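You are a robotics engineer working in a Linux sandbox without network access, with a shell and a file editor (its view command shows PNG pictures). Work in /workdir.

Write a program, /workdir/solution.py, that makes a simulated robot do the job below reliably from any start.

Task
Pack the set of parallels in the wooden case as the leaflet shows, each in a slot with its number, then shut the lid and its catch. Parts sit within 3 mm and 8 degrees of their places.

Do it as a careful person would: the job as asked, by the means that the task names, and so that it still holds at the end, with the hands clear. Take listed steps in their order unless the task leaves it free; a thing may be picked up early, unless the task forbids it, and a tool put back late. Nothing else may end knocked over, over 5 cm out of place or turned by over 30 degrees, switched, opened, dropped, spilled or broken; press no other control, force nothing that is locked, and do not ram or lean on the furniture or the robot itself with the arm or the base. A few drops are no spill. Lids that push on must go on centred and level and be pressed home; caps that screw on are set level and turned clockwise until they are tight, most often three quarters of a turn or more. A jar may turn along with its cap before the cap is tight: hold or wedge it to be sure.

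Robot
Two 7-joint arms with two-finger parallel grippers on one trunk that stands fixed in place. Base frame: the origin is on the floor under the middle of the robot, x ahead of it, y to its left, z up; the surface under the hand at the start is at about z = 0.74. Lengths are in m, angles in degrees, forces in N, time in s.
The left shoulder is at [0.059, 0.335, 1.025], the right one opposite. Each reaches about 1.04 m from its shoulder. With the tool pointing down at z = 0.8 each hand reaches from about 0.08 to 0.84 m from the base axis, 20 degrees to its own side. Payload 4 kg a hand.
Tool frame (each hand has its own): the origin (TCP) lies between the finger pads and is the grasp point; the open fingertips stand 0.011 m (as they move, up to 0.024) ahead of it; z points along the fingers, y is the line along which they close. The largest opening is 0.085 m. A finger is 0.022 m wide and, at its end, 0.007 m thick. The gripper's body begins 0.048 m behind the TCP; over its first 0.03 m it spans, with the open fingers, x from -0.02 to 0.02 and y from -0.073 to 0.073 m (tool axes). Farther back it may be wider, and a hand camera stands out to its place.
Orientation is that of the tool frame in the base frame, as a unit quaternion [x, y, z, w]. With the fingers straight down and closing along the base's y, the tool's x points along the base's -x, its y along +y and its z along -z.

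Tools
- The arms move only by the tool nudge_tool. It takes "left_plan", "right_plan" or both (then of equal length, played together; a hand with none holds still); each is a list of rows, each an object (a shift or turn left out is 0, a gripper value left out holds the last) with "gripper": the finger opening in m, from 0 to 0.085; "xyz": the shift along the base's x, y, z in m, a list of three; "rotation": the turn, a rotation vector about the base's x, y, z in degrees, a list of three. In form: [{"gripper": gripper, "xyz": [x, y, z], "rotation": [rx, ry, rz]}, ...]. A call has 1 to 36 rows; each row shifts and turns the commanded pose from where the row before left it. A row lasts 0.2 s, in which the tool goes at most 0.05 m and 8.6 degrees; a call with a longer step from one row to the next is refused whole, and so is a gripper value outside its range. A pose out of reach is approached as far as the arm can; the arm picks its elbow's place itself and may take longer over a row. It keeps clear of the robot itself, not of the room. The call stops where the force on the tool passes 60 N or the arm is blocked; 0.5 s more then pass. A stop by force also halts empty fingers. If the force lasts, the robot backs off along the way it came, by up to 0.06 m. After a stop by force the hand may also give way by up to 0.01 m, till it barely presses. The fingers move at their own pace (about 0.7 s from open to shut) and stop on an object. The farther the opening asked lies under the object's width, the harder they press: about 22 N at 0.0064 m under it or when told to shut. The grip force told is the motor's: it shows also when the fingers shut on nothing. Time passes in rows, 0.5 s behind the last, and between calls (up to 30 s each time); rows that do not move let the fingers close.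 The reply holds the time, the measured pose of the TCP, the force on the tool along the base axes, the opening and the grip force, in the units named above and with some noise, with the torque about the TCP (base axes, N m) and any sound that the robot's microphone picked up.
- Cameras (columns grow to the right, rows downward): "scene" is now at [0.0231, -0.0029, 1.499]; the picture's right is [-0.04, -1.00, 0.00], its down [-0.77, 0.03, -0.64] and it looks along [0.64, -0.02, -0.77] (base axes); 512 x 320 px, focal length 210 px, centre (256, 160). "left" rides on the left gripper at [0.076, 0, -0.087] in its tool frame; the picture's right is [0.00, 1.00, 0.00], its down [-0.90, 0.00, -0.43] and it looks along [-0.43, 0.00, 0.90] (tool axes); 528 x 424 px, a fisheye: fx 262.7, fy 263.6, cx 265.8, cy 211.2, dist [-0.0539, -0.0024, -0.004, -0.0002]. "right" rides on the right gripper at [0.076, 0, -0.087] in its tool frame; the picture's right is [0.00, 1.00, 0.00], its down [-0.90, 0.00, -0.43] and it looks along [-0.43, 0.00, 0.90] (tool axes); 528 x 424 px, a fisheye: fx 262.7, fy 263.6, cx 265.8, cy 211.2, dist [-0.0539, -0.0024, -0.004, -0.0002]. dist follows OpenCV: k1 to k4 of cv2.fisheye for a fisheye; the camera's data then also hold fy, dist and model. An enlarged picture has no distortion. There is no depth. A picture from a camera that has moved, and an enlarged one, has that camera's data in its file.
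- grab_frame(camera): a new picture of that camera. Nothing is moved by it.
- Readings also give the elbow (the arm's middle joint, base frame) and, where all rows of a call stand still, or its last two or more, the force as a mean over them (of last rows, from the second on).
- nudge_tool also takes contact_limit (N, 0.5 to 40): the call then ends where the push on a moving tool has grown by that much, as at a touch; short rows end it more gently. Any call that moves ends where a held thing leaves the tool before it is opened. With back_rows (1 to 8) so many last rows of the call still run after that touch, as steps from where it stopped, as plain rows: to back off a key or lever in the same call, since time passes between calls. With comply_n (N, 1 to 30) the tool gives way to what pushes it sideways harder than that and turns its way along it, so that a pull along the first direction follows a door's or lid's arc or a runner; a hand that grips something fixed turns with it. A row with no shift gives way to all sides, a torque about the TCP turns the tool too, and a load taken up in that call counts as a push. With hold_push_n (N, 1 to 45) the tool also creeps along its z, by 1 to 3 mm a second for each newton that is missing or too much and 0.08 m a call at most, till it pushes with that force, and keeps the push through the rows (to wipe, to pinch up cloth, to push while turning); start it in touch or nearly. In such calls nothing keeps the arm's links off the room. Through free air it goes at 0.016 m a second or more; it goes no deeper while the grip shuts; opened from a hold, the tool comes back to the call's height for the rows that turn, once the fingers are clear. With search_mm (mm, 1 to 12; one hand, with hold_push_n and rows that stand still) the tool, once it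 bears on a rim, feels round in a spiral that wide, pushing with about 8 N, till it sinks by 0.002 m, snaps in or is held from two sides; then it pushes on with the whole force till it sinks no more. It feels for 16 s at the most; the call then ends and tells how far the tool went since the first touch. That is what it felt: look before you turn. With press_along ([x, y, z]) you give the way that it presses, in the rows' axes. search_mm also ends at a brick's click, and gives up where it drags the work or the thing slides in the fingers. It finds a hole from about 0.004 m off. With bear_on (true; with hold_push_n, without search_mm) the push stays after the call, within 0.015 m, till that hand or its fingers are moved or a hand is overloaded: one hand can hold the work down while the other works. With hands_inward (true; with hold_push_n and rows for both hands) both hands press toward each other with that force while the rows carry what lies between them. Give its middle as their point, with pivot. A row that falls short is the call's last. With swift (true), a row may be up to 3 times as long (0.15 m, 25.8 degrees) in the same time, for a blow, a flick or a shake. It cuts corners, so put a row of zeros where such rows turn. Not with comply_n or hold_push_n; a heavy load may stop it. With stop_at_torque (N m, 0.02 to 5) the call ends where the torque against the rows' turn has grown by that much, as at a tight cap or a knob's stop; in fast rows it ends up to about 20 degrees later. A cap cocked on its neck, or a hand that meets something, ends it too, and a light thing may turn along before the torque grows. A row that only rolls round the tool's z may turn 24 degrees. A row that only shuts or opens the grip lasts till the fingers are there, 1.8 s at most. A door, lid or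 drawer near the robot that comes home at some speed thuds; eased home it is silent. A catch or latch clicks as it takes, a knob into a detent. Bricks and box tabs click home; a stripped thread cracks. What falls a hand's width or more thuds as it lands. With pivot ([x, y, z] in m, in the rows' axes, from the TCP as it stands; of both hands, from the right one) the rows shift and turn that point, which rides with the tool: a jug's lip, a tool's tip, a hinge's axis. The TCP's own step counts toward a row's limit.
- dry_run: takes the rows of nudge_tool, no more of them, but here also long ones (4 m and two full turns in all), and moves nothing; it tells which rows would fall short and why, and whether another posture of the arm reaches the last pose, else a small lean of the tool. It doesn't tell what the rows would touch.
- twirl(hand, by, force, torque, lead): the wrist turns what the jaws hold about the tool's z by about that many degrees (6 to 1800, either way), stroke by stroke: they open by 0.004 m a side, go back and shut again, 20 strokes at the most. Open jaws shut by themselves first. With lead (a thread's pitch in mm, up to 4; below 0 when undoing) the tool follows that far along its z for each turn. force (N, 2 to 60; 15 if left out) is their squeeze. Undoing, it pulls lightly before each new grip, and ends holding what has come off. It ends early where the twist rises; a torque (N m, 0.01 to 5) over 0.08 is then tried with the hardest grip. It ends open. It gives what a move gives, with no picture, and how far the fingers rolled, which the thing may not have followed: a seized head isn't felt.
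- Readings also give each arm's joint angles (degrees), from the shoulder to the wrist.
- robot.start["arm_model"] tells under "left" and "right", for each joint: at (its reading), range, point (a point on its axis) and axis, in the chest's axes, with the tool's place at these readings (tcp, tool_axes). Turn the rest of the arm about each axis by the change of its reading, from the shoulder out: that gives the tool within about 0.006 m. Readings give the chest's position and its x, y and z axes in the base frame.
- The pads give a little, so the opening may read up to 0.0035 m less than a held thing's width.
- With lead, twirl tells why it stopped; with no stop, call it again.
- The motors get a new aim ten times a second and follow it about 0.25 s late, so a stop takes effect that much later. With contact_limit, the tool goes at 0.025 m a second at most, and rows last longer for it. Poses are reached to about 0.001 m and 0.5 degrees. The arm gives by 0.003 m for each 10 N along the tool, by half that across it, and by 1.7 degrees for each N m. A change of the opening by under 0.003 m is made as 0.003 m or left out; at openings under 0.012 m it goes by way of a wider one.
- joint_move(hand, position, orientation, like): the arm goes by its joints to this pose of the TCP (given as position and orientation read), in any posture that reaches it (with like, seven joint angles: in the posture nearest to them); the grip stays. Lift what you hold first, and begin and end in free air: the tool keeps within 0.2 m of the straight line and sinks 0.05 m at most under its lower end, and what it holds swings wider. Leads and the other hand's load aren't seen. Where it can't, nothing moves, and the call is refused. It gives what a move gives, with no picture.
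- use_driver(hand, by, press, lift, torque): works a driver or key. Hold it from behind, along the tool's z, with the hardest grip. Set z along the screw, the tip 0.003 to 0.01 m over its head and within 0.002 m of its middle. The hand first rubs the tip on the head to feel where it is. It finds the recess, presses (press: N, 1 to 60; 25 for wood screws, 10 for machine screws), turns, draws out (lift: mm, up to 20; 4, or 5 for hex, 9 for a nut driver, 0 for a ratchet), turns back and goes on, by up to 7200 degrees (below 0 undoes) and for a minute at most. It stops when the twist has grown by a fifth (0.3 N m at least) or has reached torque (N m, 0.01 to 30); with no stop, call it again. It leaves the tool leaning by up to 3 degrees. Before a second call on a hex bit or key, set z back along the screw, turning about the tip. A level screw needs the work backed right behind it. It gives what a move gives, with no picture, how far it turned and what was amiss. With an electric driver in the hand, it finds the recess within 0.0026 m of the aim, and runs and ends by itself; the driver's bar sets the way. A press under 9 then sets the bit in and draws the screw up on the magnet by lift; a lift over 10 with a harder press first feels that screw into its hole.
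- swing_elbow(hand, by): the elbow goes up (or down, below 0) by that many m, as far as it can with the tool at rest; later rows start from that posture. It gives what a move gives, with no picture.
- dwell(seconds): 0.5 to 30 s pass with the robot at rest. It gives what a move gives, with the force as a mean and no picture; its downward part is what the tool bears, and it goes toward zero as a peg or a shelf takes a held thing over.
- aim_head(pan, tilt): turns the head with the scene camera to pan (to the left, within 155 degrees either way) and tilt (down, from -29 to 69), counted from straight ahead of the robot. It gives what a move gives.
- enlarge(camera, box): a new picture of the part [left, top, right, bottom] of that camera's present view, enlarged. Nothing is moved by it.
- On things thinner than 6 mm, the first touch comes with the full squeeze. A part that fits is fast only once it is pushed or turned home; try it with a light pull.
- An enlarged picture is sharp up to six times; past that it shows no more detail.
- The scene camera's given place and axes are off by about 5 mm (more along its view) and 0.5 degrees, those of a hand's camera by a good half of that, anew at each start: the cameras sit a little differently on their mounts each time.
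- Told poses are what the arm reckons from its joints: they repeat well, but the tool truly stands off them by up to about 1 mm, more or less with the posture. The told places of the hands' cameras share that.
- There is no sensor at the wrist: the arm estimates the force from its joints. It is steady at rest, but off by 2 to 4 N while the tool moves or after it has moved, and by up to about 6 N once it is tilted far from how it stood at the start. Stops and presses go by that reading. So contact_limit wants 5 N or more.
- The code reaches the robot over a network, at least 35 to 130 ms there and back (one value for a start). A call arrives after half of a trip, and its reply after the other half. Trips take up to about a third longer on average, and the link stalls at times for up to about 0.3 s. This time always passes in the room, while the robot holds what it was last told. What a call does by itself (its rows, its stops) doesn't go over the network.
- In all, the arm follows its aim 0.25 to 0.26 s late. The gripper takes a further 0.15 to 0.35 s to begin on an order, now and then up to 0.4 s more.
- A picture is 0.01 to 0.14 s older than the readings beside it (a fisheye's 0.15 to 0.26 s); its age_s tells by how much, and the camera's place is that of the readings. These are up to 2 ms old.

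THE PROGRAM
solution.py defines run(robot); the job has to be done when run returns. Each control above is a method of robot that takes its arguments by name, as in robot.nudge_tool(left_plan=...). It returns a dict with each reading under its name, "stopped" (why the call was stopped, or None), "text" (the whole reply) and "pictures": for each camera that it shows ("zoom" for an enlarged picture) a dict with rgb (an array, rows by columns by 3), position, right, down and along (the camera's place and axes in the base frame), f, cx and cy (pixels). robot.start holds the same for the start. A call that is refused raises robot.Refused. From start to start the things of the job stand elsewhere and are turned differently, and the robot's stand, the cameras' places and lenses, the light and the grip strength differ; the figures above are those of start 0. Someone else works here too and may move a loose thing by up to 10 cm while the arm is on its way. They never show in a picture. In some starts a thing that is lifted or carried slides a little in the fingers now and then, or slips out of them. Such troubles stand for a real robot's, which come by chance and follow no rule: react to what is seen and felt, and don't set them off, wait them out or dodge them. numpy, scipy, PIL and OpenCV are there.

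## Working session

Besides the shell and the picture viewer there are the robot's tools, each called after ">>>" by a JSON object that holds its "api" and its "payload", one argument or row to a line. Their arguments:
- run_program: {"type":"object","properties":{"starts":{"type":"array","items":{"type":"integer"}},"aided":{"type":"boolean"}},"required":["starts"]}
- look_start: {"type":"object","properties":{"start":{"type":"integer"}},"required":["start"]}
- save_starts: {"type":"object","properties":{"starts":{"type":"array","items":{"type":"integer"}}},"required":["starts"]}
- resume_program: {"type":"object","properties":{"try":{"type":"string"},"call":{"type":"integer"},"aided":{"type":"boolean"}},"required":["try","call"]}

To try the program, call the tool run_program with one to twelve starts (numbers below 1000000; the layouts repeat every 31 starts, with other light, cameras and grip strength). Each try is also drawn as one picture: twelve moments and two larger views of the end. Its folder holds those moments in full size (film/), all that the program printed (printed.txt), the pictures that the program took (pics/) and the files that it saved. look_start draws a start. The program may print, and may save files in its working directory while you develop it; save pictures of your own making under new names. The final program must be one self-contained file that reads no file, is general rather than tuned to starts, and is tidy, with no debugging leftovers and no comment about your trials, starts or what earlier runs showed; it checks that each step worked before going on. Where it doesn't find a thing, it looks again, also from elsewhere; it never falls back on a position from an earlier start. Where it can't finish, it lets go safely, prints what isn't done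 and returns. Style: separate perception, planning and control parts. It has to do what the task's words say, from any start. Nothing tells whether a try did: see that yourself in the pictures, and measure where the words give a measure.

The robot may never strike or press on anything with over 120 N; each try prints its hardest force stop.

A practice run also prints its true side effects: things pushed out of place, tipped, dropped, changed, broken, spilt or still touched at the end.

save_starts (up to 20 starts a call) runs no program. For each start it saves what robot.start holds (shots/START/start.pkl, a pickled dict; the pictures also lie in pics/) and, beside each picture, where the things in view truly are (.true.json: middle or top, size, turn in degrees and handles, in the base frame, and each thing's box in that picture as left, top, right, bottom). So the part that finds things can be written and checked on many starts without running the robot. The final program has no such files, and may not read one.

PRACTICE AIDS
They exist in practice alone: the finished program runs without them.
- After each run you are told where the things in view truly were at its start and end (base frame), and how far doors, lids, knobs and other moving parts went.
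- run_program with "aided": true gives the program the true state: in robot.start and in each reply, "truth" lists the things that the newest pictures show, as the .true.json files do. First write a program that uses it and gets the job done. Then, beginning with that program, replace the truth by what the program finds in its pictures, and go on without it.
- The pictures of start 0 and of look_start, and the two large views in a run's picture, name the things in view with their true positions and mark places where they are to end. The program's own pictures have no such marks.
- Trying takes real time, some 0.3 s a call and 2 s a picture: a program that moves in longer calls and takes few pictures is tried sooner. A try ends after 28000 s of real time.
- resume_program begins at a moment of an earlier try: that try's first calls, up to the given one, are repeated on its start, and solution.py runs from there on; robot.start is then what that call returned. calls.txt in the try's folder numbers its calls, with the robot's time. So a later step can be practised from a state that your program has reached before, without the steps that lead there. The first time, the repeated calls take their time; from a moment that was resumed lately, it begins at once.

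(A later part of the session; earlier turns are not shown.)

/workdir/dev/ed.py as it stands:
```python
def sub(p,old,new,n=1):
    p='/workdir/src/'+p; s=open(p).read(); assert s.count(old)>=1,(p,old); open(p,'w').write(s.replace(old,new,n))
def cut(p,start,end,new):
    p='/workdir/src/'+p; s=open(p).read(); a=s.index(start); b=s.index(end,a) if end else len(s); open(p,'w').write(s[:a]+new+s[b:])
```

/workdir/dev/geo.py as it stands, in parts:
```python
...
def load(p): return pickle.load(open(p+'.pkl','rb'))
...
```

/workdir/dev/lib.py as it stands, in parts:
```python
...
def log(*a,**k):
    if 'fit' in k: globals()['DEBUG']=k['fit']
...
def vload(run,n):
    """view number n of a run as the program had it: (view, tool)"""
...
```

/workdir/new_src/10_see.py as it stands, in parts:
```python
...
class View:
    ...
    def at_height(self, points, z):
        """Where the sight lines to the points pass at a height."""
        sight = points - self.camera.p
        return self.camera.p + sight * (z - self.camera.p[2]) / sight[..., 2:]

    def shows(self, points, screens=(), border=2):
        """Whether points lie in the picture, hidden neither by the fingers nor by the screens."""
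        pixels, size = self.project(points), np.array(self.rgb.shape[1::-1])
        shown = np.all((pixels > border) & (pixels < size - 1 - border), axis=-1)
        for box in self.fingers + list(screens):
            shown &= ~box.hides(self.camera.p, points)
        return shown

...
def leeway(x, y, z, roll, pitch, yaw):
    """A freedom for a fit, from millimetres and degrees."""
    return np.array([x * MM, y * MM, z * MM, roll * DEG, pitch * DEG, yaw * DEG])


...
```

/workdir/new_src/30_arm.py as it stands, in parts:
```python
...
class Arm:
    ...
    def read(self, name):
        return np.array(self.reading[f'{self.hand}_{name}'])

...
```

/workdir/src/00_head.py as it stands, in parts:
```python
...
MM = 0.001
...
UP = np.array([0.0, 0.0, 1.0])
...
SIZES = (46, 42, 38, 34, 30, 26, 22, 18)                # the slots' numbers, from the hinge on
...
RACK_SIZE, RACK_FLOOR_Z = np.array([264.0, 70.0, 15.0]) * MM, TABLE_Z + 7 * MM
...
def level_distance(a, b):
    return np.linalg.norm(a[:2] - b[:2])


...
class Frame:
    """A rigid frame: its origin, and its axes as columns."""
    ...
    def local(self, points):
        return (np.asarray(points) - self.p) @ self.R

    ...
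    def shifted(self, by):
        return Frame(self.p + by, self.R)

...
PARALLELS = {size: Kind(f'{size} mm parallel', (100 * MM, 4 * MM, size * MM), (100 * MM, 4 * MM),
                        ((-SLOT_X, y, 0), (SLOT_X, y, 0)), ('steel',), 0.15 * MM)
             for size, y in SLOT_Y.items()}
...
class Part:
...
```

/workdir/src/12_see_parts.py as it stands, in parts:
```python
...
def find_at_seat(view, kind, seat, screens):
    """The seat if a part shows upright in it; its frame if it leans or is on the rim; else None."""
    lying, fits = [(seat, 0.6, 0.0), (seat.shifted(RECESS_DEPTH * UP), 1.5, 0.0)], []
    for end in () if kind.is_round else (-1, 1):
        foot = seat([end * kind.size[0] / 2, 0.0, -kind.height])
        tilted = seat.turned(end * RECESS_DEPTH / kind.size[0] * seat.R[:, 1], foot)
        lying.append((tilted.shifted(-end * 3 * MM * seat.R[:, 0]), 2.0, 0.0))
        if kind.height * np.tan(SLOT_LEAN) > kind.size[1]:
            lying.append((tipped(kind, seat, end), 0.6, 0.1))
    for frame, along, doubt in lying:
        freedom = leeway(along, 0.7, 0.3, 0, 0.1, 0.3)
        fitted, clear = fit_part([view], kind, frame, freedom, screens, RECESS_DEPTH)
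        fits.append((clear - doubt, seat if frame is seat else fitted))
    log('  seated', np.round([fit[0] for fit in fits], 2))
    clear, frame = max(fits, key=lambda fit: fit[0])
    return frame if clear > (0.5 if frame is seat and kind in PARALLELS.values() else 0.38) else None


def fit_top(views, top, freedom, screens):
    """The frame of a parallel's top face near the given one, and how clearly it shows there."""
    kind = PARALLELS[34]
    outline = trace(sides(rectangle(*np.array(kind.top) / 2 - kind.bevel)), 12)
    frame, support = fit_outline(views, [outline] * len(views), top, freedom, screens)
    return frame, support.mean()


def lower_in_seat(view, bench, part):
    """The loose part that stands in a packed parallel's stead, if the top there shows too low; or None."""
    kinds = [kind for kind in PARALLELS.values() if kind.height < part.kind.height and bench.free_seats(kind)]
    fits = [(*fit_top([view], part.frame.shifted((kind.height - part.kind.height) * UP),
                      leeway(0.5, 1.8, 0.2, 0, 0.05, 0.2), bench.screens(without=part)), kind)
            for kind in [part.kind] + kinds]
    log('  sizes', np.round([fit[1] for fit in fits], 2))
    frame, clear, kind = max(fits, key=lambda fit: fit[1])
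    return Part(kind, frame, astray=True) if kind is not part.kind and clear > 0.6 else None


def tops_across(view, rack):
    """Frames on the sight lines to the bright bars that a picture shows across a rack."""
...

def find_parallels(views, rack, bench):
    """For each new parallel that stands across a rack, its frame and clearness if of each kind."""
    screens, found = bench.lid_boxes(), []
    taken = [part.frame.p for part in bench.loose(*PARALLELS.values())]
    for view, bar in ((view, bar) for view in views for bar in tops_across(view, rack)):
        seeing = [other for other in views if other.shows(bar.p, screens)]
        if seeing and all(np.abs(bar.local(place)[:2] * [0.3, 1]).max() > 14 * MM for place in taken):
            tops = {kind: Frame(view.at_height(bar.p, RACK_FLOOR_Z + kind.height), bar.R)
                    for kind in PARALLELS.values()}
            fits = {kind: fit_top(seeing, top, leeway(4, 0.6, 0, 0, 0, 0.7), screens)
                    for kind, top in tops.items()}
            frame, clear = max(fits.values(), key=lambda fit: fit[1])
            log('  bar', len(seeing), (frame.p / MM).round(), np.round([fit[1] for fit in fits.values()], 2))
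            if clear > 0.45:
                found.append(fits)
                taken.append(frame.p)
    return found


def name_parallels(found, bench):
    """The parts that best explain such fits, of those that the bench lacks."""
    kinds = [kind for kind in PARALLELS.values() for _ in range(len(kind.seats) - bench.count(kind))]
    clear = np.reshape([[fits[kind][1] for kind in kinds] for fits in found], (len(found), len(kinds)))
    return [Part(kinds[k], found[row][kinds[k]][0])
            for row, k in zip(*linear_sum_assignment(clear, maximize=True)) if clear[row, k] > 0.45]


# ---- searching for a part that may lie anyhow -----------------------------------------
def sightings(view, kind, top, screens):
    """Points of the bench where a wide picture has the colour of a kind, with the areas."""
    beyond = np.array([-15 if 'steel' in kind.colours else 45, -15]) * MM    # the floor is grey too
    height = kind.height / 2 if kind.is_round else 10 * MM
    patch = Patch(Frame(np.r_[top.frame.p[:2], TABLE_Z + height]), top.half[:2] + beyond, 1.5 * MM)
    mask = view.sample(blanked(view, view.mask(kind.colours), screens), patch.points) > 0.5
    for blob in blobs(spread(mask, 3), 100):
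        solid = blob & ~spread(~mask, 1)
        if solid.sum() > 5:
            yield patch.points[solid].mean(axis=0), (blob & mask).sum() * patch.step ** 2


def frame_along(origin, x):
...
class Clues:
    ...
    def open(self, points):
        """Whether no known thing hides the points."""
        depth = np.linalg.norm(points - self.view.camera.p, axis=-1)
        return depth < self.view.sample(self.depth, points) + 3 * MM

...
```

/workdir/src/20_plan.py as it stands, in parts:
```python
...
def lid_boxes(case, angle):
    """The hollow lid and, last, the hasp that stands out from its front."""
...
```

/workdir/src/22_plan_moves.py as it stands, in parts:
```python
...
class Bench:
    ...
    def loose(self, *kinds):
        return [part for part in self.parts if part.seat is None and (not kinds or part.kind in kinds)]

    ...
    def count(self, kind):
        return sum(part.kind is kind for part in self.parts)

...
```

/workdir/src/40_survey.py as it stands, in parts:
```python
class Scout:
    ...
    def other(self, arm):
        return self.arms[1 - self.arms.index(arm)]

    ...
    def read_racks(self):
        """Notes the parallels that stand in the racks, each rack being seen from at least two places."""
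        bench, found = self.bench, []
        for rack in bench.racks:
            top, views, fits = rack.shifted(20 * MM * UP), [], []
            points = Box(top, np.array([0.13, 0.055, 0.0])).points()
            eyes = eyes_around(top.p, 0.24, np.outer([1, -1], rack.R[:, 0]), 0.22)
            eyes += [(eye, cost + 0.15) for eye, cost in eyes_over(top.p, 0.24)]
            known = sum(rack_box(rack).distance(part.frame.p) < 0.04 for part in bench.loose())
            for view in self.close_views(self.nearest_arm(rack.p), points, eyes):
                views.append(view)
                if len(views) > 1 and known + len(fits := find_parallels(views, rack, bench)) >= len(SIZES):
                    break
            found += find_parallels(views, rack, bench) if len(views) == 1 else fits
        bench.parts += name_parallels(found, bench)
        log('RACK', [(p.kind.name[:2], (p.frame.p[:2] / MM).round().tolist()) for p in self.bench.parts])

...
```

```bash
cd /workdir && cp -r src old_src_046 && cat dev/ed.py dev/lib.py && grep -n "SIZES\|PARALLELS =" -A1 src/00_head.py && grep " bar" runs/046_333/log.txt && grep RACK runs/046_333/log.txt; ls runs | tail -40
```

```text
def sub(p,old,new,n=1):
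    p='/workdir/src/'+p; s=open(p).read(); assert s.count(old)>=1,(p,old); open(p,'w').write(s.replace(old,new,n))
def cut(p,start,end,new):
    p='/workdir/src/'+p; s=open(p).read(); a=s.index(start); b=s.index(end,a) if end else len(s); open(p,'w').write(s[:a]+new+s[b:])
import sys,json,glob,pickle,cv2,numpy as np
np.set_printoptions(precision=4,suppress=True,linewidth=200)
for f in sorted(glob.glob('/workdir/src/*.py')): exec(compile(open(f).read(),f,'exec'))
def pic(path):
    path=path[:-4] if path.endswith('.png') else path
    d=json.load(open(path+'.json')); d={k:(np.array(v) if isinstance(v,list) else v) for k,v in d.items()}
    d['rgb']=cv2.imread(path+'.png')[:,:,::-1].copy(); return d
def draw_box(im,view,box,col=(0,0,255),s=1):
    c=np.array(list(itertools.product(*[(-h,h) for h in box.half])))
    for i in range(8):
        for j in range(i):
            if (c[i]!=c[j]).sum()==1:
                u=(view.project(box.frame(np.linspace(c[i],c[j],12)))+0.5)*s-0.5
                cv2.polylines(im,[(u*16).astype(np.int32)],False,col,1,cv2.LINE_AA,4)
def bgr(view,s=1): return cv2.resize(view.rgb[:,:,::-1].copy(),None,fx=s,fy=s,interpolation=cv2.INTER_CUBIC)
def log(*a,**k):
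    if 'fit' in k: globals()['DEBUG']=k['fit']
def show(frame):
    return None if frame is None else np.r_[frame.p / MM, Rotation.from_matrix(frame.R).as_rotvec(degrees=True)].round(2).tolist()
def pngs(run): return [f for f in sorted(glob.glob(f'/workdir/runs/{run}/pics/*.png'),key=lambda f:int(f.split('/')[-1].split('_')[0])) if not f.split('/')[-1].startswith('000')]
def vload(run,n):
    """view number n of a run as the program had it: (view, tool)"""
    meta,hand,tool,mount,tint,*more=pickle.load(open(f'/workdir/runs/{run}/v{n:03d}.pkl','rb')); tool=Frame(*tool)
    axes=np.array([meta['right'],meta['down'],meta['along']]).T@CAMERA_AXES.T
    p={**meta,'rgb':cv2.imread(pngs(run)[n-1])[:,:,::-1].copy(),'position':tool.p+axes@CAMERA_PLACE}
    v=View(p,Frame(*mount),tint,finger_boxes(tool,more[0] if more else 0.085)); v.bench=v.load=None
    if more and more[1]:
        d=more[1]; racks=[Frame(*r) for r in d['racks']]
        v.bench=Bench(Box(Frame(d['top'][0]),d['top'][1]),racks,[Box(Frame(p,R),h) for p,R,h in d.get('leaflets',[])],Frame(*d['case']),[Part(KINDS[k],Frame(p,R),s) for k,p,R,s in d['parts']],d['lid'])
    if more and more[2]: v.load=Part(KINDS[more[2][0]],Frame(*more[2][1:]))
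    return v,tool
KINDS={k.name:k for k in (STONE,BOTTLE,*PARALLELS.values())}
def draw_fit(im,view,s=1,k=0):
    outlines,frame,sup=DEBUG; o=outlines[k]; sup=sup[sum(len(x) for x in outlines[:k]):]
    for p,v in zip(view.project(frame(o[:,0])),sup): cv2.circle(im,tuple((((p+.5)*s-.5)*16).astype(int)),24,(0,int(255*min(1,v*2)),int(255*max(0,1-v*2))),-1,cv2.LINE_AA,4)
def run_tint(run,hand):
    v=View(pic(f'/workdir/runs/{run}/pics/000_{hand}')); v.fingers=finger_boxes(v.told@Frame(CAMERA_PLACE,CAMERA_AXES).inverse(),0.085)
    return bench_tint(v)
def vload2(run,n):
    """like vload, with the tint worked out anew"""
    v,tool=vload(run,n); v.hand=pickle.load(open(f'/workdir/runs/{run}/v{n:03d}.pkl','rb'))[1]; v.tint=run_tint(run,v.hand); return v,tool
71:SIZES = (46, 42, 38, 34, 30, 26, 22, 18)                # the slots' numbers, from the hinge on
72:SLOT_Y = {size: (3.5 - row) * SLOT_PITCH for row, size in enumerate(SIZES)}
73-POCKET_Y, POCKET_SIZE = -27.9 * MM, (17.7 * MM, 72.2 * MM)
--
219:PARALLELS = {size: Kind(f'{size} mm parallel', (100 * MM, 4 * MM, size * MM), (100 * MM, 4 * MM),
220-                        ((-SLOT_X, y, 0), (SLOT_X, y, 0)), ('steel',), 0.15 * MM)
041_start314
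042_start315
042_start316
042_start317
042_start318
042_start319
042_start320
042_start321
042_start322
042_start323
042_start324
042_start325
042_start326
043_start317
044_start104
044_start11
044_start13
044_start19
044_start24
044_start28
044_start317
044_start321
044_start42
044_start5
044_start7
044_start73
045_start321
045_start9
046_start327
046_start328
046_start329
046_start330
046_start331
046_start332
046_start333
046_start334
046_start335
046_start336
046_start337
046_start338grep: runs/046_333/log.txt: No such file or directory
```

```bash
cd /workdir && ls -d runs/046_333 2>/dev/null; ls -la runs | grep 046_333; grep " bar" runs/046_start333/log.txt && grep RACK runs/046_start333/log.txt; ls runs | grep -v start | head
```

```text
  60.3 v009   bar 2 [614. 295. 781.] [0.3  0.36 0.48 0.66 0.59 0.46 0.41 0.42]
  60.3 v009   bar 2 [678. 295. 777.] [0.32 0.36 0.43 0.46 0.64 0.59 0.44 0.37]
  60.3 v009   bar 2 [709. 295. 789.] [0.42 0.59 0.55 0.41 0.35 0.32 0.31 0.32]
  60.3 v009   bar 2 [646. 295. 793.] [0.66 0.61 0.45 0.41 0.37 0.34 0.31 0.29]
  60.3 v009   bar 2 [550. 294. 785.] [0.37 0.48 0.65 0.6  0.41 0.42 0.4  0.37]
  60.3 v009   bar 2 [582. 295. 769.] [0.27 0.29 0.3  0.33 0.37 0.52 0.66 0.59]
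  60.3 v009   bar 2 [486. 294. 773.] [0.32 0.37 0.42 0.43 0.47 0.65 0.58 0.43]
  60.3 v009   bar 2 [518. 294. 765.] [0.28 0.29 0.3  0.3  0.36 0.38 0.51 0.66]
  81.2 v011   bar 2 [ 708. -245.  785.] [0.37 0.45 0.6  0.6  0.39 0.35 0.3  0.27]
  81.2 v011   bar 2 [ 646. -245.  785.] [0.47 0.63 0.63 0.44 0.38 0.39 0.33 0.32]
  81.2 v011   bar 2 [ 582. -245.  793.] [0.61 0.6  0.43 0.4  0.4  0.38 0.37 0.37]
  81.2 v011   bar 2 [ 614. -245.  777.] [0.28 0.35 0.37 0.51 0.65 0.59 0.44 0.41]
  81.2 v011   bar 2 [ 519. -245.  781.] [0.33 0.34 0.46 0.61 0.59 0.43 0.38 0.37]
  81.2 v011   bar 2 [ 678. -245.  793.] [0.63 0.41 0.37 0.35 0.3  0.3  0.31 0.31]
  81.2 v011   bar 2 [ 551. -244.  769.] [0.27 0.28 0.29 0.34 0.36 0.54 0.65 0.6 ]
  81.2 v011   bar 2 [ 488. -244.  773.] [0.29 0.29 0.33 0.35 0.47 0.6  0.56 0.44]
  81.2 v011 RACK [('34', [614.0, 295.0]), ('26', [679.0, 295.0]), ('42', [709.0, 295.0]), ('46', [646.0, 295.0]), ('38', [550.0, 294.0]), ('22', [582.0, 295.0]), ('26', [486.0, 294.0]), ('18', [518.0, 294.0]), ('34', [710.0, -245.0]), ('38', [646.0, -245.0]), ('42', [582.0, -245.0]), ('30', [614.0, -245.0]), ('30', [518.0, -244.0]), ('46', [678.0, -245.0]), ('18', [550.0, -244.0]), ('22', [486.0, -244.0])]
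```

```bash
cd /workdir && python3 - <<'EOF'
exec(open('dev/ed.py').read())
cut('12_see_parts.py','def find_parallels(','# ---- searching for a part','''def find_parallels(views, rack, bench):
    """For each new parallel that stands across a rack, its frame and clearness if of each size."""
    screens, found = bench.lid_boxes(), []
    taken = [part.frame.p for part in bench.loose(*PARALLELS.values())]
    for view, bar in ((view, bar) for view in views for bar in tops_across(view, rack)):
        seeing = [other for other in views if other.shows(bar.p, screens)]
        if seeing and all(np.abs(bar.local(place)[:2] * [0.3, 1]).max() > 14 * MM for place in taken):
            tops = {size: Frame(view.at_height(bar.p, RACK_FLOOR_Z + size * MM), bar.R)
                    for size in (max(SIZES) + 4, *SIZES, min(SIZES) - 4)}
            fits = {size: fit_top(seeing, top, leeway(4, 0.6, 0, 0, 0, 0.7), screens)
                    for size, top in tops.items()}
            frame, clear = max(fits.values(), key=lambda fit: fit[1])
            log('  bar', len(seeing), (frame.p / MM).round(), round(seeming_size(fits), 1), np.round([fit[1] for fit in fits.values()], 2))
            if clear > 0.45:
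                found.append(fits)
                taken.append(frame.p)
    return found


def seeming_size(fits):
    """The height in mm around which such fits are clearest."""
    clear = np.array([fit[1] for fit in fits.values()])
    return np.average(list(fits), weights=np.maximum(clear - clear.max() + 0.15, 0))


def name_parallels(racks, bench):
    """The parts that best explain the fits in some racks, of those that the bench lacks.

    The parallels of one rack may all seem too high or too low by the same few millimetres.
    """
    sizes = [size for size, kind in PARALLELS.items() for _ in range(len(kind.seats) - bench.count(kind))]
    found, namings = [fits for rack in racks for fits in rack], []
    for errors in itertools.product(np.arange(-3, 3.1, 0.5), repeat=len(racks)):
        seen = [seeming_size(fits) - error for rack, error in zip(racks, errors) for fits in rack]
        misses = np.log1p(np.subtract.outer(seen, sizes) ** 2)
        pairs = linear_sum_assignment(misses)
        namings.append((misses[pairs].sum() + 0.15 * np.sum(np.square(errors)), pairs))
    log('  naming', np.sort([n[0] for n in namings])[:3].round(2))
    _, pairs = min(namings, key=lambda naming: naming[0])
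    return [Part(PARALLELS[sizes[k]], found[row][sizes[k]][0]) for row, k in zip(*pairs)]


''')
sub('40_survey.py','found += find_parallels(views, rack, bench) if len(views) == 1 else fits','found.append(find_parallels(views, rack, bench) if len(views) == 1 else fits)')
EOF
cat > /tmp/r4.py <<'EOF'
exec(open('/workdir/dev/lib.py').read())
import re
TRUE=([26,18,38,22,34,46,30,42],[22,30,18,42,26,38,46,34])
res={}
for run in sys.argv[1:]:
    ns=sorted({int(m) for m in re.findall(r'v(\d+)\s+bar',open(f'runs/{run}/log.txt').read())})[:2]
    racks=[]
    for n in ns:
        views=[vload(run,k)[0] for k in (n-1,n)]; b=views[0].bench
        rack=min(b.racks,key=lambda r:level_distance(r.p,views[0].camera.p))
        found=find_parallels(views,rack,b); found.sort(key=lambda f:f[34][0].p[0]); racks.append(found)
    parts=name_parallels(racks,b); names=[int(p.kind.name[:2]) for p in parts]
    seen=[seeming_size(f) for r in racks for f in r]
    res[run]=[[{s:(f.p,f.R,c) for s,(f,c) in fits.items()} for fits in r] for r in racks]
    print(run,names,np.round(np.array(seen)-names,1),round(min(f[n][1] for f,n in zip([f for r in racks for f in r],names)),2),flush=True)
pickle.dump(res,open(f'/tmp/fits_{sys.argv[1]}.pkl','wb'))
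EOF
export OMP_NUM_THREADS=1; (python3 /tmp/r4.py $(cd runs; ls -d 044_*) > /tmp/a.txt 2>&1 &  python3 /tmp/r4.py $(cd runs; ls -d 046_*) > /tmp/b.txt 2>&1; wait); cat /tmp/a.txt /tmp/b.txt; cat dev/build.sh; grep -n "racks" src/*.py | head -30
```

```text
044_start104 [26, 18, 38, 22, 34, 46, 30, 42, 22, 30, 18, 42, 26, 38, 46, 34] [ 0.5  0.3  0.3  0.3  0.3 -0.2  0.3 -0.2  1.   0.9  0.7  0.5  0.4 -0.1  0.   2.4] 0.6
044_start11 [26, 18, 38, 22, 34, 46, 30, 42, 22, 30, 18, 42, 26, 38, 46, 34] [ 0.6  0.7  0.5  0.3 -0.  -0.2  0.1 -0.3  0.  -0.1  0.1 -0.  -0.1 -0.3 -0.4  0.9] 0.6
044_start13 [26, 18, 38, 22, 34, 46, 30, 42, 22, 30, 18, 42, 26, 38, 46, 34] [-1.2 -0.3 -0.8 -0.5 -0.6 -0.4 -0.3 -0.6  0.  -0.1  0.2  0.2  0.3  0.   0.1  0.4] 0.66
044_start19 [26, 18, 38, 22, 34, 46, 30, 42, 22, 30, 18, 42, 26, 38, 46, 34] [-0.4 -0.3 -0.4 -0.  -0.2 -0.3  0.2 -0.1  0.8  0.3  0.8  0.3  0.6  0.4  0.6  1.1] 0.69
044_start24 [26, 18, 38, 22, 34, 46, 30, 42, 22, 30, 18, 42, 26, 38, 46, 34] [0.9 1.2 0.7 1.  0.6 0.5 0.9 0.8 1.2 1.1 1.1 0.3 0.7 0.  0.1 0.2] 0.63
044_start28 [22, 30, 18, 42, 26, 38, 46, 34, 26, 18, 38, 22, 34, 46, 30, 42] [0.8 0.7 1.1 0.9 1.  0.8 0.8 0.9 0.7 0.8 0.8 0.8 0.5 1.  1.  0.7] 0.65
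044_start317 [22, 30, 18, 42, 26, 38, 46, 34, 26, 18, 38, 22, 34, 46, 30, 42] [ 0.4  0.3  0.9  0.8  1.   0.9  1.1  1.  -0.4 -0.1 -0.2 -0.2 -0.2 -0.3  0.  -0.1] 0.68
044_start321 [22, 30, 18, 42, 26, 38, 46, 34, 26, 18, 38, 22, 34, 46, 30, 42] [ 0.1  0.1  0.3  0.1  0.  -0.1  0.1  1.7  0.6  1.1  1.2  1.2  1.4  1.   1.5  1.7] 0.58
044_start42 [22, 30, 18, 42, 26, 38, 46, 34, 26, 18, 38, 22, 34, 46, 30, 42] [ 0.6  0.3  0.4  0.3  0.4  0.6  0.5  0.3 -0.3  0.1 -0.  -0.1 -0.3 -0.6 -0.3 -0.8] 0.7
044_start5 [26, 18, 38, 22, 34, 46, 30, 42, 22, 30, 18, 42, 26, 38, 46, 34] [ 1.1  0.9  0.7  1.1  0.6  0.8  0.7  0.6 -0.3 -0.2  0.1 -0.3  0.2 -0.2  0.1  0. ] 0.68
044_start7 [22, 30, 18, 42, 26, 38, 46, 34, 26, 18, 38, 22, 34, 46, 30, 42] [ 1.7  1.3  1.6  1.2  1.1  0.8  0.7  0.5 -0.1  0.1  0.1  0.2  0.1  0.1  0.3  0.1] 0.66
044_start73 [26, 18, 38, 22, 34, 46, 30, 42, 22, 30, 18, 42, 26, 38, 46, 34] [-0.2  0.4 -0.1  0.1  0.  -0.2  0.2 -0.   1.1  0.9  0.6  0.3  0.4 -0.2 -0.4  0.9] 0.6
046_start327 [26, 18, 38, 22, 34, 46, 30, 42, 22, 30, 18, 42, 26, 38, 46, 34] [ 0.   0.8  0.5  1.   0.5  0.4  1.2  0.8  0.2 -0.2  0.7  0.5  1.1  0.5  0.1  0.9] 0.61
046_start328 [22, 30, 18, 42, 26, 38, 46, 34, 26, 18, 38, 22, 34, 46, 30, 42] [ 1.4  1.4  1.5  1.4  1.6  1.3  1.4  1.5 -0.5  0.   0.3  0.8  0.7  1.   0.8  0.5] 0.58
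046_start329 [22, 30, 18, 42, 26, 38, 46, 34, 26, 18, 38, 22, 34, 46, 30, 42] [1.6 1.5 1.7 1.5 1.7 1.6 1.3 1.6 0.  0.4 1.  1.4 1.3 1.  1.5 1.3] 0.63
046_start330 [22, 30, 18, 42, 26, 38, 46, 34, 26, 18, 38, 22, 34, 46, 30, 42] [0.1 0.  0.4 0.4 0.8 0.5 0.4 0.6 0.8 1.1 1.1 1.4 1.4 1.1 1.4 0.6] 0.66
046_start331 [26, 18, 38, 22, 34, 46, 30, 42, 22, 30, 18, 42, 26, 38, 46, 34] [-0.3  0.2 -0.6  0.3 -0.2 -0.4 -0.8 -0.8 -0.1  0.   0.7  0.5  1.1  1.   0.9  1.2] 0.69
046_start332 [26, 18, 38, 22, 34, 46, 30, 42, 22, 30, 18, 42, 26, 38, 46, 34] [ 0.9  0.8  0.6  0.8 -0.4 -0.7 -1.  -1.4  1.   1.2  1.2  0.5  1.1 -0.3 -0.4 -0.2] 0.64
046_start333 [26, 18, 38, 22, 34, 46, 30, 42, 22, 30, 18, 42, 26, 38, 46, 34] [-1.4 -1.3 -1.5 -1.2 -1.5 -1.6 -1.6 -1.7  2.8  2.1  3.2  2.1  2.7  2.   2.   2. ] 0.56
046_start334 [22, 30, 18, 42, 26, 38, 46, 34, 26, 18, 38, 22, 34, 46, 30, 42] [-0.7 -0.9  0.  -0.2 -0.3 -0.2  0.  -0.2  0.6  0.9  1.3  1.4  1.2  1.4  1.5  1.4] 0.65
046_start335 [22, 30, 18, 42, 26, 38, 46, 34, 26, 18, 38, 22, 34, 46, 30, 42] [ 0.4  0.   0.4  0.   0.4  0.   0.   0.6  1.3  1.2  1.1  1.2  1.   0.7  0.1 -0.8] 0.62
046_start336 [22, 30, 18, 42, 26, 38, 46, 34, 26, 18, 38, 22, 34, 46, 30, 42] [ 0.5  0.1  0.4 -0.3  0.5 -0.5 -0.4 -0.4  0.8  1.1  0.7  1.2  0.6  0.6  0.6  0. ] 0.65
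046_start337 [26, 18, 38, 22, 34, 46, 30, 42, 22, 30, 18, 42, 26, 38, 46, 34] [ 1.3  1.2  1.1  0.8  0.4  0.1 -0.1 -0.6  0.3  0.3  0.6  0.7  0.8  0.4  0.3  0.5] 0.66
046_start338 [22, 30, 18, 42, 26, 38, 46, 34, 26, 18, 38, 22, 34, 46, 30, 42] [ 0.1 -0.1  0.6  0.3  0.8  0.4  0.4  0.7  0.7  1.   0.5  0.7  0.4  0.4  0.8  0.1] 0.69
#!/bin/bash
# build.sh [extra files...]: joins src/*.py (+ extras) into solution.py
cd /workdir; cat src/*.py "$@" > solution.py; python3 -m py_compile solution.py && wc -l solution.py
python3 dev/names.py
src/12_see_parts.py:36:    def racks(self):
src/12_see_parts.py:37:        """The blue racks on the green, each with a mark for how well it shows."""
src/12_see_parts.py:210:def name_parallels(racks, bench):
src/12_see_parts.py:211:    """The parts that best explain the fits in some racks, of those that the bench lacks.
src/12_see_parts.py:216:    found, namings = [fits for rack in racks for fits in rack], []
src/12_see_parts.py:217:    for errors in itertools.product(np.arange(-3, 3.1, 0.5), repeat=len(racks)):
src/12_see_parts.py:218:        seen = [seeming_size(fits) - error for rack, error in zip(racks, errors) for fits in rack]
src/22_plan_moves.py:5:    racks: list
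src/22_plan_moves.py:72:        return [rack_box(rack) for rack in self.racks] + self.leaflets
src/22_plan_moves.py:75:        """Everything that a hand must keep clear of; the case and the racks maybe sunk a little."""
src/22_plan_moves.py:81:        holders = [rack_box(rack.shifted(-sunk * UP)) for rack in self.racks]
src/22_plan_moves.py:94:                   *[(4, Box(rack, np.array([RACK_SIZE[0] / 2, 50 * MM, 1]))) for rack in self.racks]]
src/22_plan_moves.py:120:    """The bench with its racks and leaflet, from wide pictures; the first two may be from anywhere."""
src/22_plan_moves.py:125:    top, racks = Box.spanning(Frame(np.zeros(3)), np.r_[low, 0], np.r_[high, 2]), []
src/22_plan_moves.py:126:    for _, rack in sorted((found for m in maps for found in m.racks()), key=lambda found: -found[0]):
src/22_plan_moves.py:127:        if all(np.linalg.norm(rack.p - other.p) > 0.1 for other in racks):
src/22_plan_moves.py:128:            racks.append(rack)
src/22_plan_moves.py:131:    log('LAY', low, high, [r.p for r in racks], [(round(f[0], 3), f[1].p, round(f[1].yaw / DEG)) for f in feet], case.p, case.yaw / DEG)
src/22_plan_moves.py:132:    return Bench(top, racks, leaflets, case)
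src/40_survey.py:73:        for view in self.wide_views(case.p) if len(self.bench.racks) < 2 else ():
src/40_survey.py:76:            if len(self.bench.racks) > 1:
src/40_survey.py:80:        self.read_racks()
src/40_survey.py:106:    def read_racks(self):
src/40_survey.py:107:        """Notes the parallels that stand in the racks, each rack being seen from at least two places."""
src/40_survey.py:109:        for rack in bench.racks:
src/50_pack.py:137:            self.read_racks()
```

```bash
cd /workdir && grep "sizes\|seated\|TAKE\|TROUBLE\|  seat" runs/046_start333/log.txt | sed -n 1,200p | cut -c1-150 | grep -n -A4 "TAKE 30\|TAKE 26\|TAKE 34" | head -70; sed -n 1,118p src/22_plan_moves.py
```

```text
31: 411.9 v052 TAKE 34 mm parallel left [0.6, -0.2, -0.6, 0.0, -0.0, -0.1] 0.7 cost 1.17 grip [0.0, 0.0, 3.9]
32- 433.7 v054   seat [0.9, -0.0, -0.8, -0.1, 0.1, -0.5] [-4.4  1.7 11.3]
33- 439.1 v055   sizes [0.69 0.58 0.58 0.47 0.37]
34- 439.1 v055   seated [0.66 0.37 0.54 0.14 0.53 0.13]
35: 448.5 v056 TAKE 34 mm parallel right [0.2, -0.1, 0.0, 0.0, 0.0, -0.0] 0.63 cost 1.16 grip [0.0, 0.0, 3.9]
36- 468.9 v058   seat [0.8, 0.7, -0.1, -0.1, -0.1, 0.2] [-1.2 -1.5  2.9]
37- 474.4 v059   sizes [0.71 0.54 0.53 0.36 0.38]
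38- 474.4 v059   seated [0.65 0.55 0.38 0.35 0.39 0.12]
39: 479.3 v060 TAKE 30 mm parallel right [3.1, -0.0, -0.0, 0.0, -0.0, -0.1] 0.55 cost 1.46 grip [-4.2, 0.0, 11.6]
40- 497.9 v062   seat [2.9, 0.1, 3.7, 0.2, -0.0, 0.5] [-2.  -0.6 16.9]
41- 504.4 v063   sizes [0.3  0.42 0.47 0.47]
42- 504.4 v063   seated [0.31 0.29 0.3  0.6 ]
43- 507.1 v064   sizes [0.5 0.5 0.5 0.5]
--
46: 518.4 v065 TAKE 30 mm parallel left [2.7, 1.8, -0.1, 0.0, -0.0, 1.3] 0.64 cost 1.7 grip [0.0, 0.0, 3.9]
47- 525.6 v065 TROUBLE the 30 mm parallel slipped out of the fingers
48: 560.1 v070 TAKE 30 mm parallel left [2.0, -1.0, -0.1, -0.0, -0.0, 0.0] 0.69 cost 2.65 grip [-32.0, 0.0, 3.9]
49- 577.6 v072   seat [0.7, -0.6, 2.2, -0.3, -0.0, -0.3] [-0.1  0.4  1.4]
50- 582.7 v073   sizes [0.57 0.45 0.46 0.39]
51- 582.7 v073   seated [0.58 0.37 0.49 0.26]
52: 592.6 v074 TAKE 30 mm parallel right [-0.9, 0.0, -0.0, -0.0, 0.0, -0.2] 0.74 cost 1.46 grip [-4.2, 0.0, 11.6]
53- 611.7 v076   seat [1.2, -0.0, -0.1, -0.5, -0.0, 0.1] [-5.5 -1.7 12.8]
54- 617.8 v077   sizes [0.74 0.57 0.56 0.38]
55- 617.8 v077   seated [0.67 0.31 0.41 0.44]
56: 627.0 v078 TAKE 26 mm parallel left [-0.2, -1.3, 0.0, -0.0, 0.0, 0.1] 0.57 cost 1.66 grip [-4.2, 0.0, 9.0]
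57- 648.6 v080   seat [-0.3, 0.1, 1.5, -0.5, 0.2, -0.2] [-6.7  1.9 14.1]
58- 655.1 v081   sizes [0.59 0.58 0.39]
59- 655.1 v081   seated [0.49 0.57 0.54 0.5 ]
60- 657.8 v082   sizes [0.58 0.58 0.58]
--
62: 664.9 v083 TAKE 26 mm parallel left [-0.7, -0.6, -0.8, -0.0, -0.0, -0.2] 0.65 cost 1.46 grip [0.0, 0.0, 11.9]
63- 692.8 v085   seat [0.5, -0.0, -0.8, -0.1, 0.0, -0.3] [-5.5  2.7 14. ]
64- 698.5 v086   sizes [0.7  0.55 0.55]
65- 698.5 v086   seated [0.64 0.33 0.4  0.41]
66- 706.8 v087 TAKE 22 mm parallel left [-0.4, -0.2, -0.9, 0.0, -0.0, 0.0] 0.66 cost 1.63 grip [0.0, 0.0, 11.4]
# ---- what stands on the bench ---------------------------------------------------------
@dataclass
class Bench:
    top: Box
    racks: list
    leaflets: list
    case: Frame
    parts: list = field(default_factory=list)
    lid: float = LID_OPEN
    former: list = field(default_factory=list)      # parts as they lay when they were taken

    def place_case(self, case):
        self.case = case
        for part in self.parts:
            if part.seat is not None:
                part.frame = case @ part.kind.seat(part.seat)

    def with_case_at(self, case):
        bench = replace(self, parts=[replace(part) for part in self.parts])
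        bench.place_case(case)
        return bench

    def loose(self, *kinds):
        return [part for part in self.parts if part.seat is None and (not kinds or part.kind in kinds)]

    def packed(self, *kinds):
        return [part for part in self.parts if part.seat is not None and (not kinds or part.kind in kinds)]

    def count(self, kind):
        return sum(part.kind is kind for part in self.parts)

    def missing(self):
        """The kinds of block of which not all are known."""
        return [kind for kind in (STONE, *PARALLELS.values()) if self.count(kind) < len(kind.seats)]

    def free_seats(self, kind):
        return sorted(set(range(len(kind.seats))) - {part.seat for part in self.packed(kind)})

    def take(self, part):
        """Strikes a part off; its place stays as a hint for searches."""
        self.parts.remove(part)
        self.former.append(part)

    def with_part_at(self, part, frame):
        return replace(self, parts=[p for p in self.parts if p is not part] + [Part(part.kind, frame)])

    def note(self, kind, frame):
        """Adds a part that was searched for; it may have come to rest in its seat."""
        for seat in self.free_seats(kind):
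            place = self.case @ kind.seat(seat)
            ends = np.outer([-0.5, 0.5], [0, 0, 0] if kind.is_round else [kind.size[0], 0, 0])
            misses = [np.abs(like(ends) - place(ends)).max() for like in like_frames(kind, frame)]
            if min(misses) < 2 * MM and frame.R[2, 2] > np.cos(6 * DEG):
                return self.parts.append(Part(kind, place, seat))
        middle = kind.box(frame).frame.p
        tries = next((part.tries for part in reversed(self.former)
                      if part.kind is kind and np.linalg.norm(part.box().frame.p - middle) < 4 * MM), 0)
        self.parts.append(Part(kind, frame, astray=True, tries=tries))

    def lid_boxes(self):
        return [box.grown(3 * MM) for box in lid_boxes(self.case, self.lid)]

    def screens(self, without=None):
        """What may hide a part from a camera."""
        others = [part.box().grown(MM) for part in self.parts if part is not without]
        return self.lid_boxes() + self.leaflets + others

    def furniture(self):
        return self.fixtures() + [case_box(self.case)] + lid_boxes(self.case, self.lid)

    def fixtures(self):
        return [rack_box(rack) for rack in self.racks] + self.leaflets

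    def boxes(self, without=None, lid=True, sunk=0.0):
        """Everything that a hand must keep clear of; the case and the racks maybe sunk a little."""
        (x, y, _), edge = self.top.frame.p, self.top.half[1] + 40 * MM
        floor = Frame.level(x, y, TABLE_Z)
        around = [Box.spanning(floor, [-self.top.half[0], -1, -0.2], [1, 1, 0]),
                  Box.spanning(floor, [-self.top.half[0], edge, 0], [1, 1, 0.08]),
                  Box.spanning(floor, [-self.top.half[0], -1, 0], [1, -edge, 0.08])]
        holders = [rack_box(rack.shifted(-sunk * UP)) for rack in self.racks]
        holders.append(case_box(self.case.shifted(-sunk * UP)))
        return (around + holders + self.leaflets + (self.lid_boxes() if lid else [])
                + [part.box() for part in self.parts if part is not without])

    def hazard(self, points, scatter=12 * MM):
        """How bad it would be to drop a part at the points; best is low over the bare bench."""
        seated = [self.case.local(part.frame.p)[1] for part in self.parts
                  if part.seat is not None and part.kind not in (STONE, BOTTLE)]
        (x, y), height = CASE_HALF, points[..., 2] - TABLE_Z
        clutter = [(8, Box.spanning(self.case, [-x, min(seated + [y]), -1], [x, y, 1])),
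                   (20, Box.spanning(self.case, [-x, y, -1], [x, y + 85 * MM, 1])),
                   (1, Box(self.case, np.r_[x, y, 1])), *[(15, box) for box in self.leaflets],
                   *[(4, Box(rack, np.array([RACK_SIZE[0] / 2, 50 * MM, 1]))) for rack in self.racks]]
        scatter = scatter + 0.15 * np.maximum(height - 0.05, 0)
        near = sum(weight * np.exp(-np.maximum(box.distance(points), 0) / (1.5 * scatter))
                   for weight, box in clutter)
        edge = 60 / (1 + np.exp(np.minimum(-self.top.distance(points) / scatter - 1.5, 20)))
        return near + edge + 30 * height + 150 * np.maximum(points[..., 0] - 0.76, 0)

    def gates(self):
        """Poses in which a hand may take a load past the ends of the open lid, but for their height."""
        return np.array([np.r_[self.case([end * (CASE_HALF[0] + gap * MM), y * MM, 0.0]),
                               wrap(self.case.yaw, np.pi) + yaw * DEG, -end * lean * DEG * self.case.R[:2, 0]]
                         for end, gap, y, yaw, lean in itertools.product(
                             (-1, 1), (28, 40, 55, 75, 100), (30, 85, 150, 215), (-90, 0, 90), (0, 20, 40))])


def rack_box(rack):
    return Box(rack.shifted(-RACK_SIZE[2] / 2 * UP), RACK_SIZE / 2)


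def leaflet_box(length, corner):
    """The leaflet, which leans back from its foot, with the stand behind it."""
    foot = corner @ Frame(np.zeros(3), turn([0.0, LEAFLET_LEAN, 0.0]))
    return Box.spanning(foot, [-8 * MM, -22 * MM, 0], [0.17, length + 0.15, LEAFLET_HEIGHT])
```

```bash
cd /workdir && python3 - <<'EOF'
exec(open('dev/ed.py').read())
sub('12_see_parts.py','''    return frame if clear > (0.5 if frame is seat and kind in PARALLELS.values() else 0.38) else None
''','''    if frame is seat and kind in PARALLELS.values():
        return seat if clear > 0.5 and fit_seated_top(view, seat, screens)[1] > 0.6 else None
    return frame if clear > 0.38 else None
''')
sub('12_see_parts.py','''def lower_in_seat(''','''def fit_seated_top(view, top, screens):
    """The same for a parallel that stands in a slot."""
    return fit_top([view], top, leeway(0.5, 1.8, 0.2, 0, 0.05, 0.2), screens)


def lower_in_seat(''')
sub('12_see_parts.py','''    fits = [(*fit_top([view], part.frame.shifted((kind.height - part.kind.height) * UP),
                      leeway(0.5, 1.8, 0.2, 0, 0.05, 0.2), bench.screens(without=part)), kind)
            for kind in [part.kind] + kinds]
''','''    screens = bench.screens(without=part)
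    fits = [(*fit_seated_top(view, part.frame.shifted((kind.height - part.kind.height) * UP), screens), kind)
            for kind in [part.kind] + kinds]
''')
EOF
export OMP_NUM_THREADS=1
cat > /tmp/r5.py <<'EOF'
exec(open('/workdir/dev/lib.py').read())
import time
b=vload('046_start333',9)[0].bench; b.parts=[]
R={}
for f in glob.glob('/tmp/fits_*.pkl'): R.update(pickle.load(open(f,'rb')))
rng=np.random.default_rng(0)
old=seeming_size
bad=0;n=0;t=time.time()
for run,racks in R.items():
    racks=[[{s:(Frame(p,Rm),c) for s,(p,Rm,c) in fits.items()} for fits in r] for r in racks]
    true=[int(p.kind.name[:2]) for p in name_parallels(racks,b)]
    for k in range(8):
        off=rng.normal(0,0.9,2); noise={id(f):off[i]+rng.normal(0,0.4) for i,r in enumerate(racks) for f in r}
        seeming_size=lambda f: old(f)+noise[id(f)]
        names=[int(p.kind.name[:2]) for p in name_parallels(racks,b)]
        n+=1
        if names!=true: bad+=1; print(run,off.round(1),names)
        seeming_size=old
print(bad,n,(time.time()-t)/n)
EOF
python3 /tmp/r5.py; dev/build.sh dev/log.py; python3 dev/final.py
```

```text
0 192 0.0494366263349851
2892 solution.py
ATTR? arm shape 1242
2826 lines
unused __call__
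unused __matmul__
```

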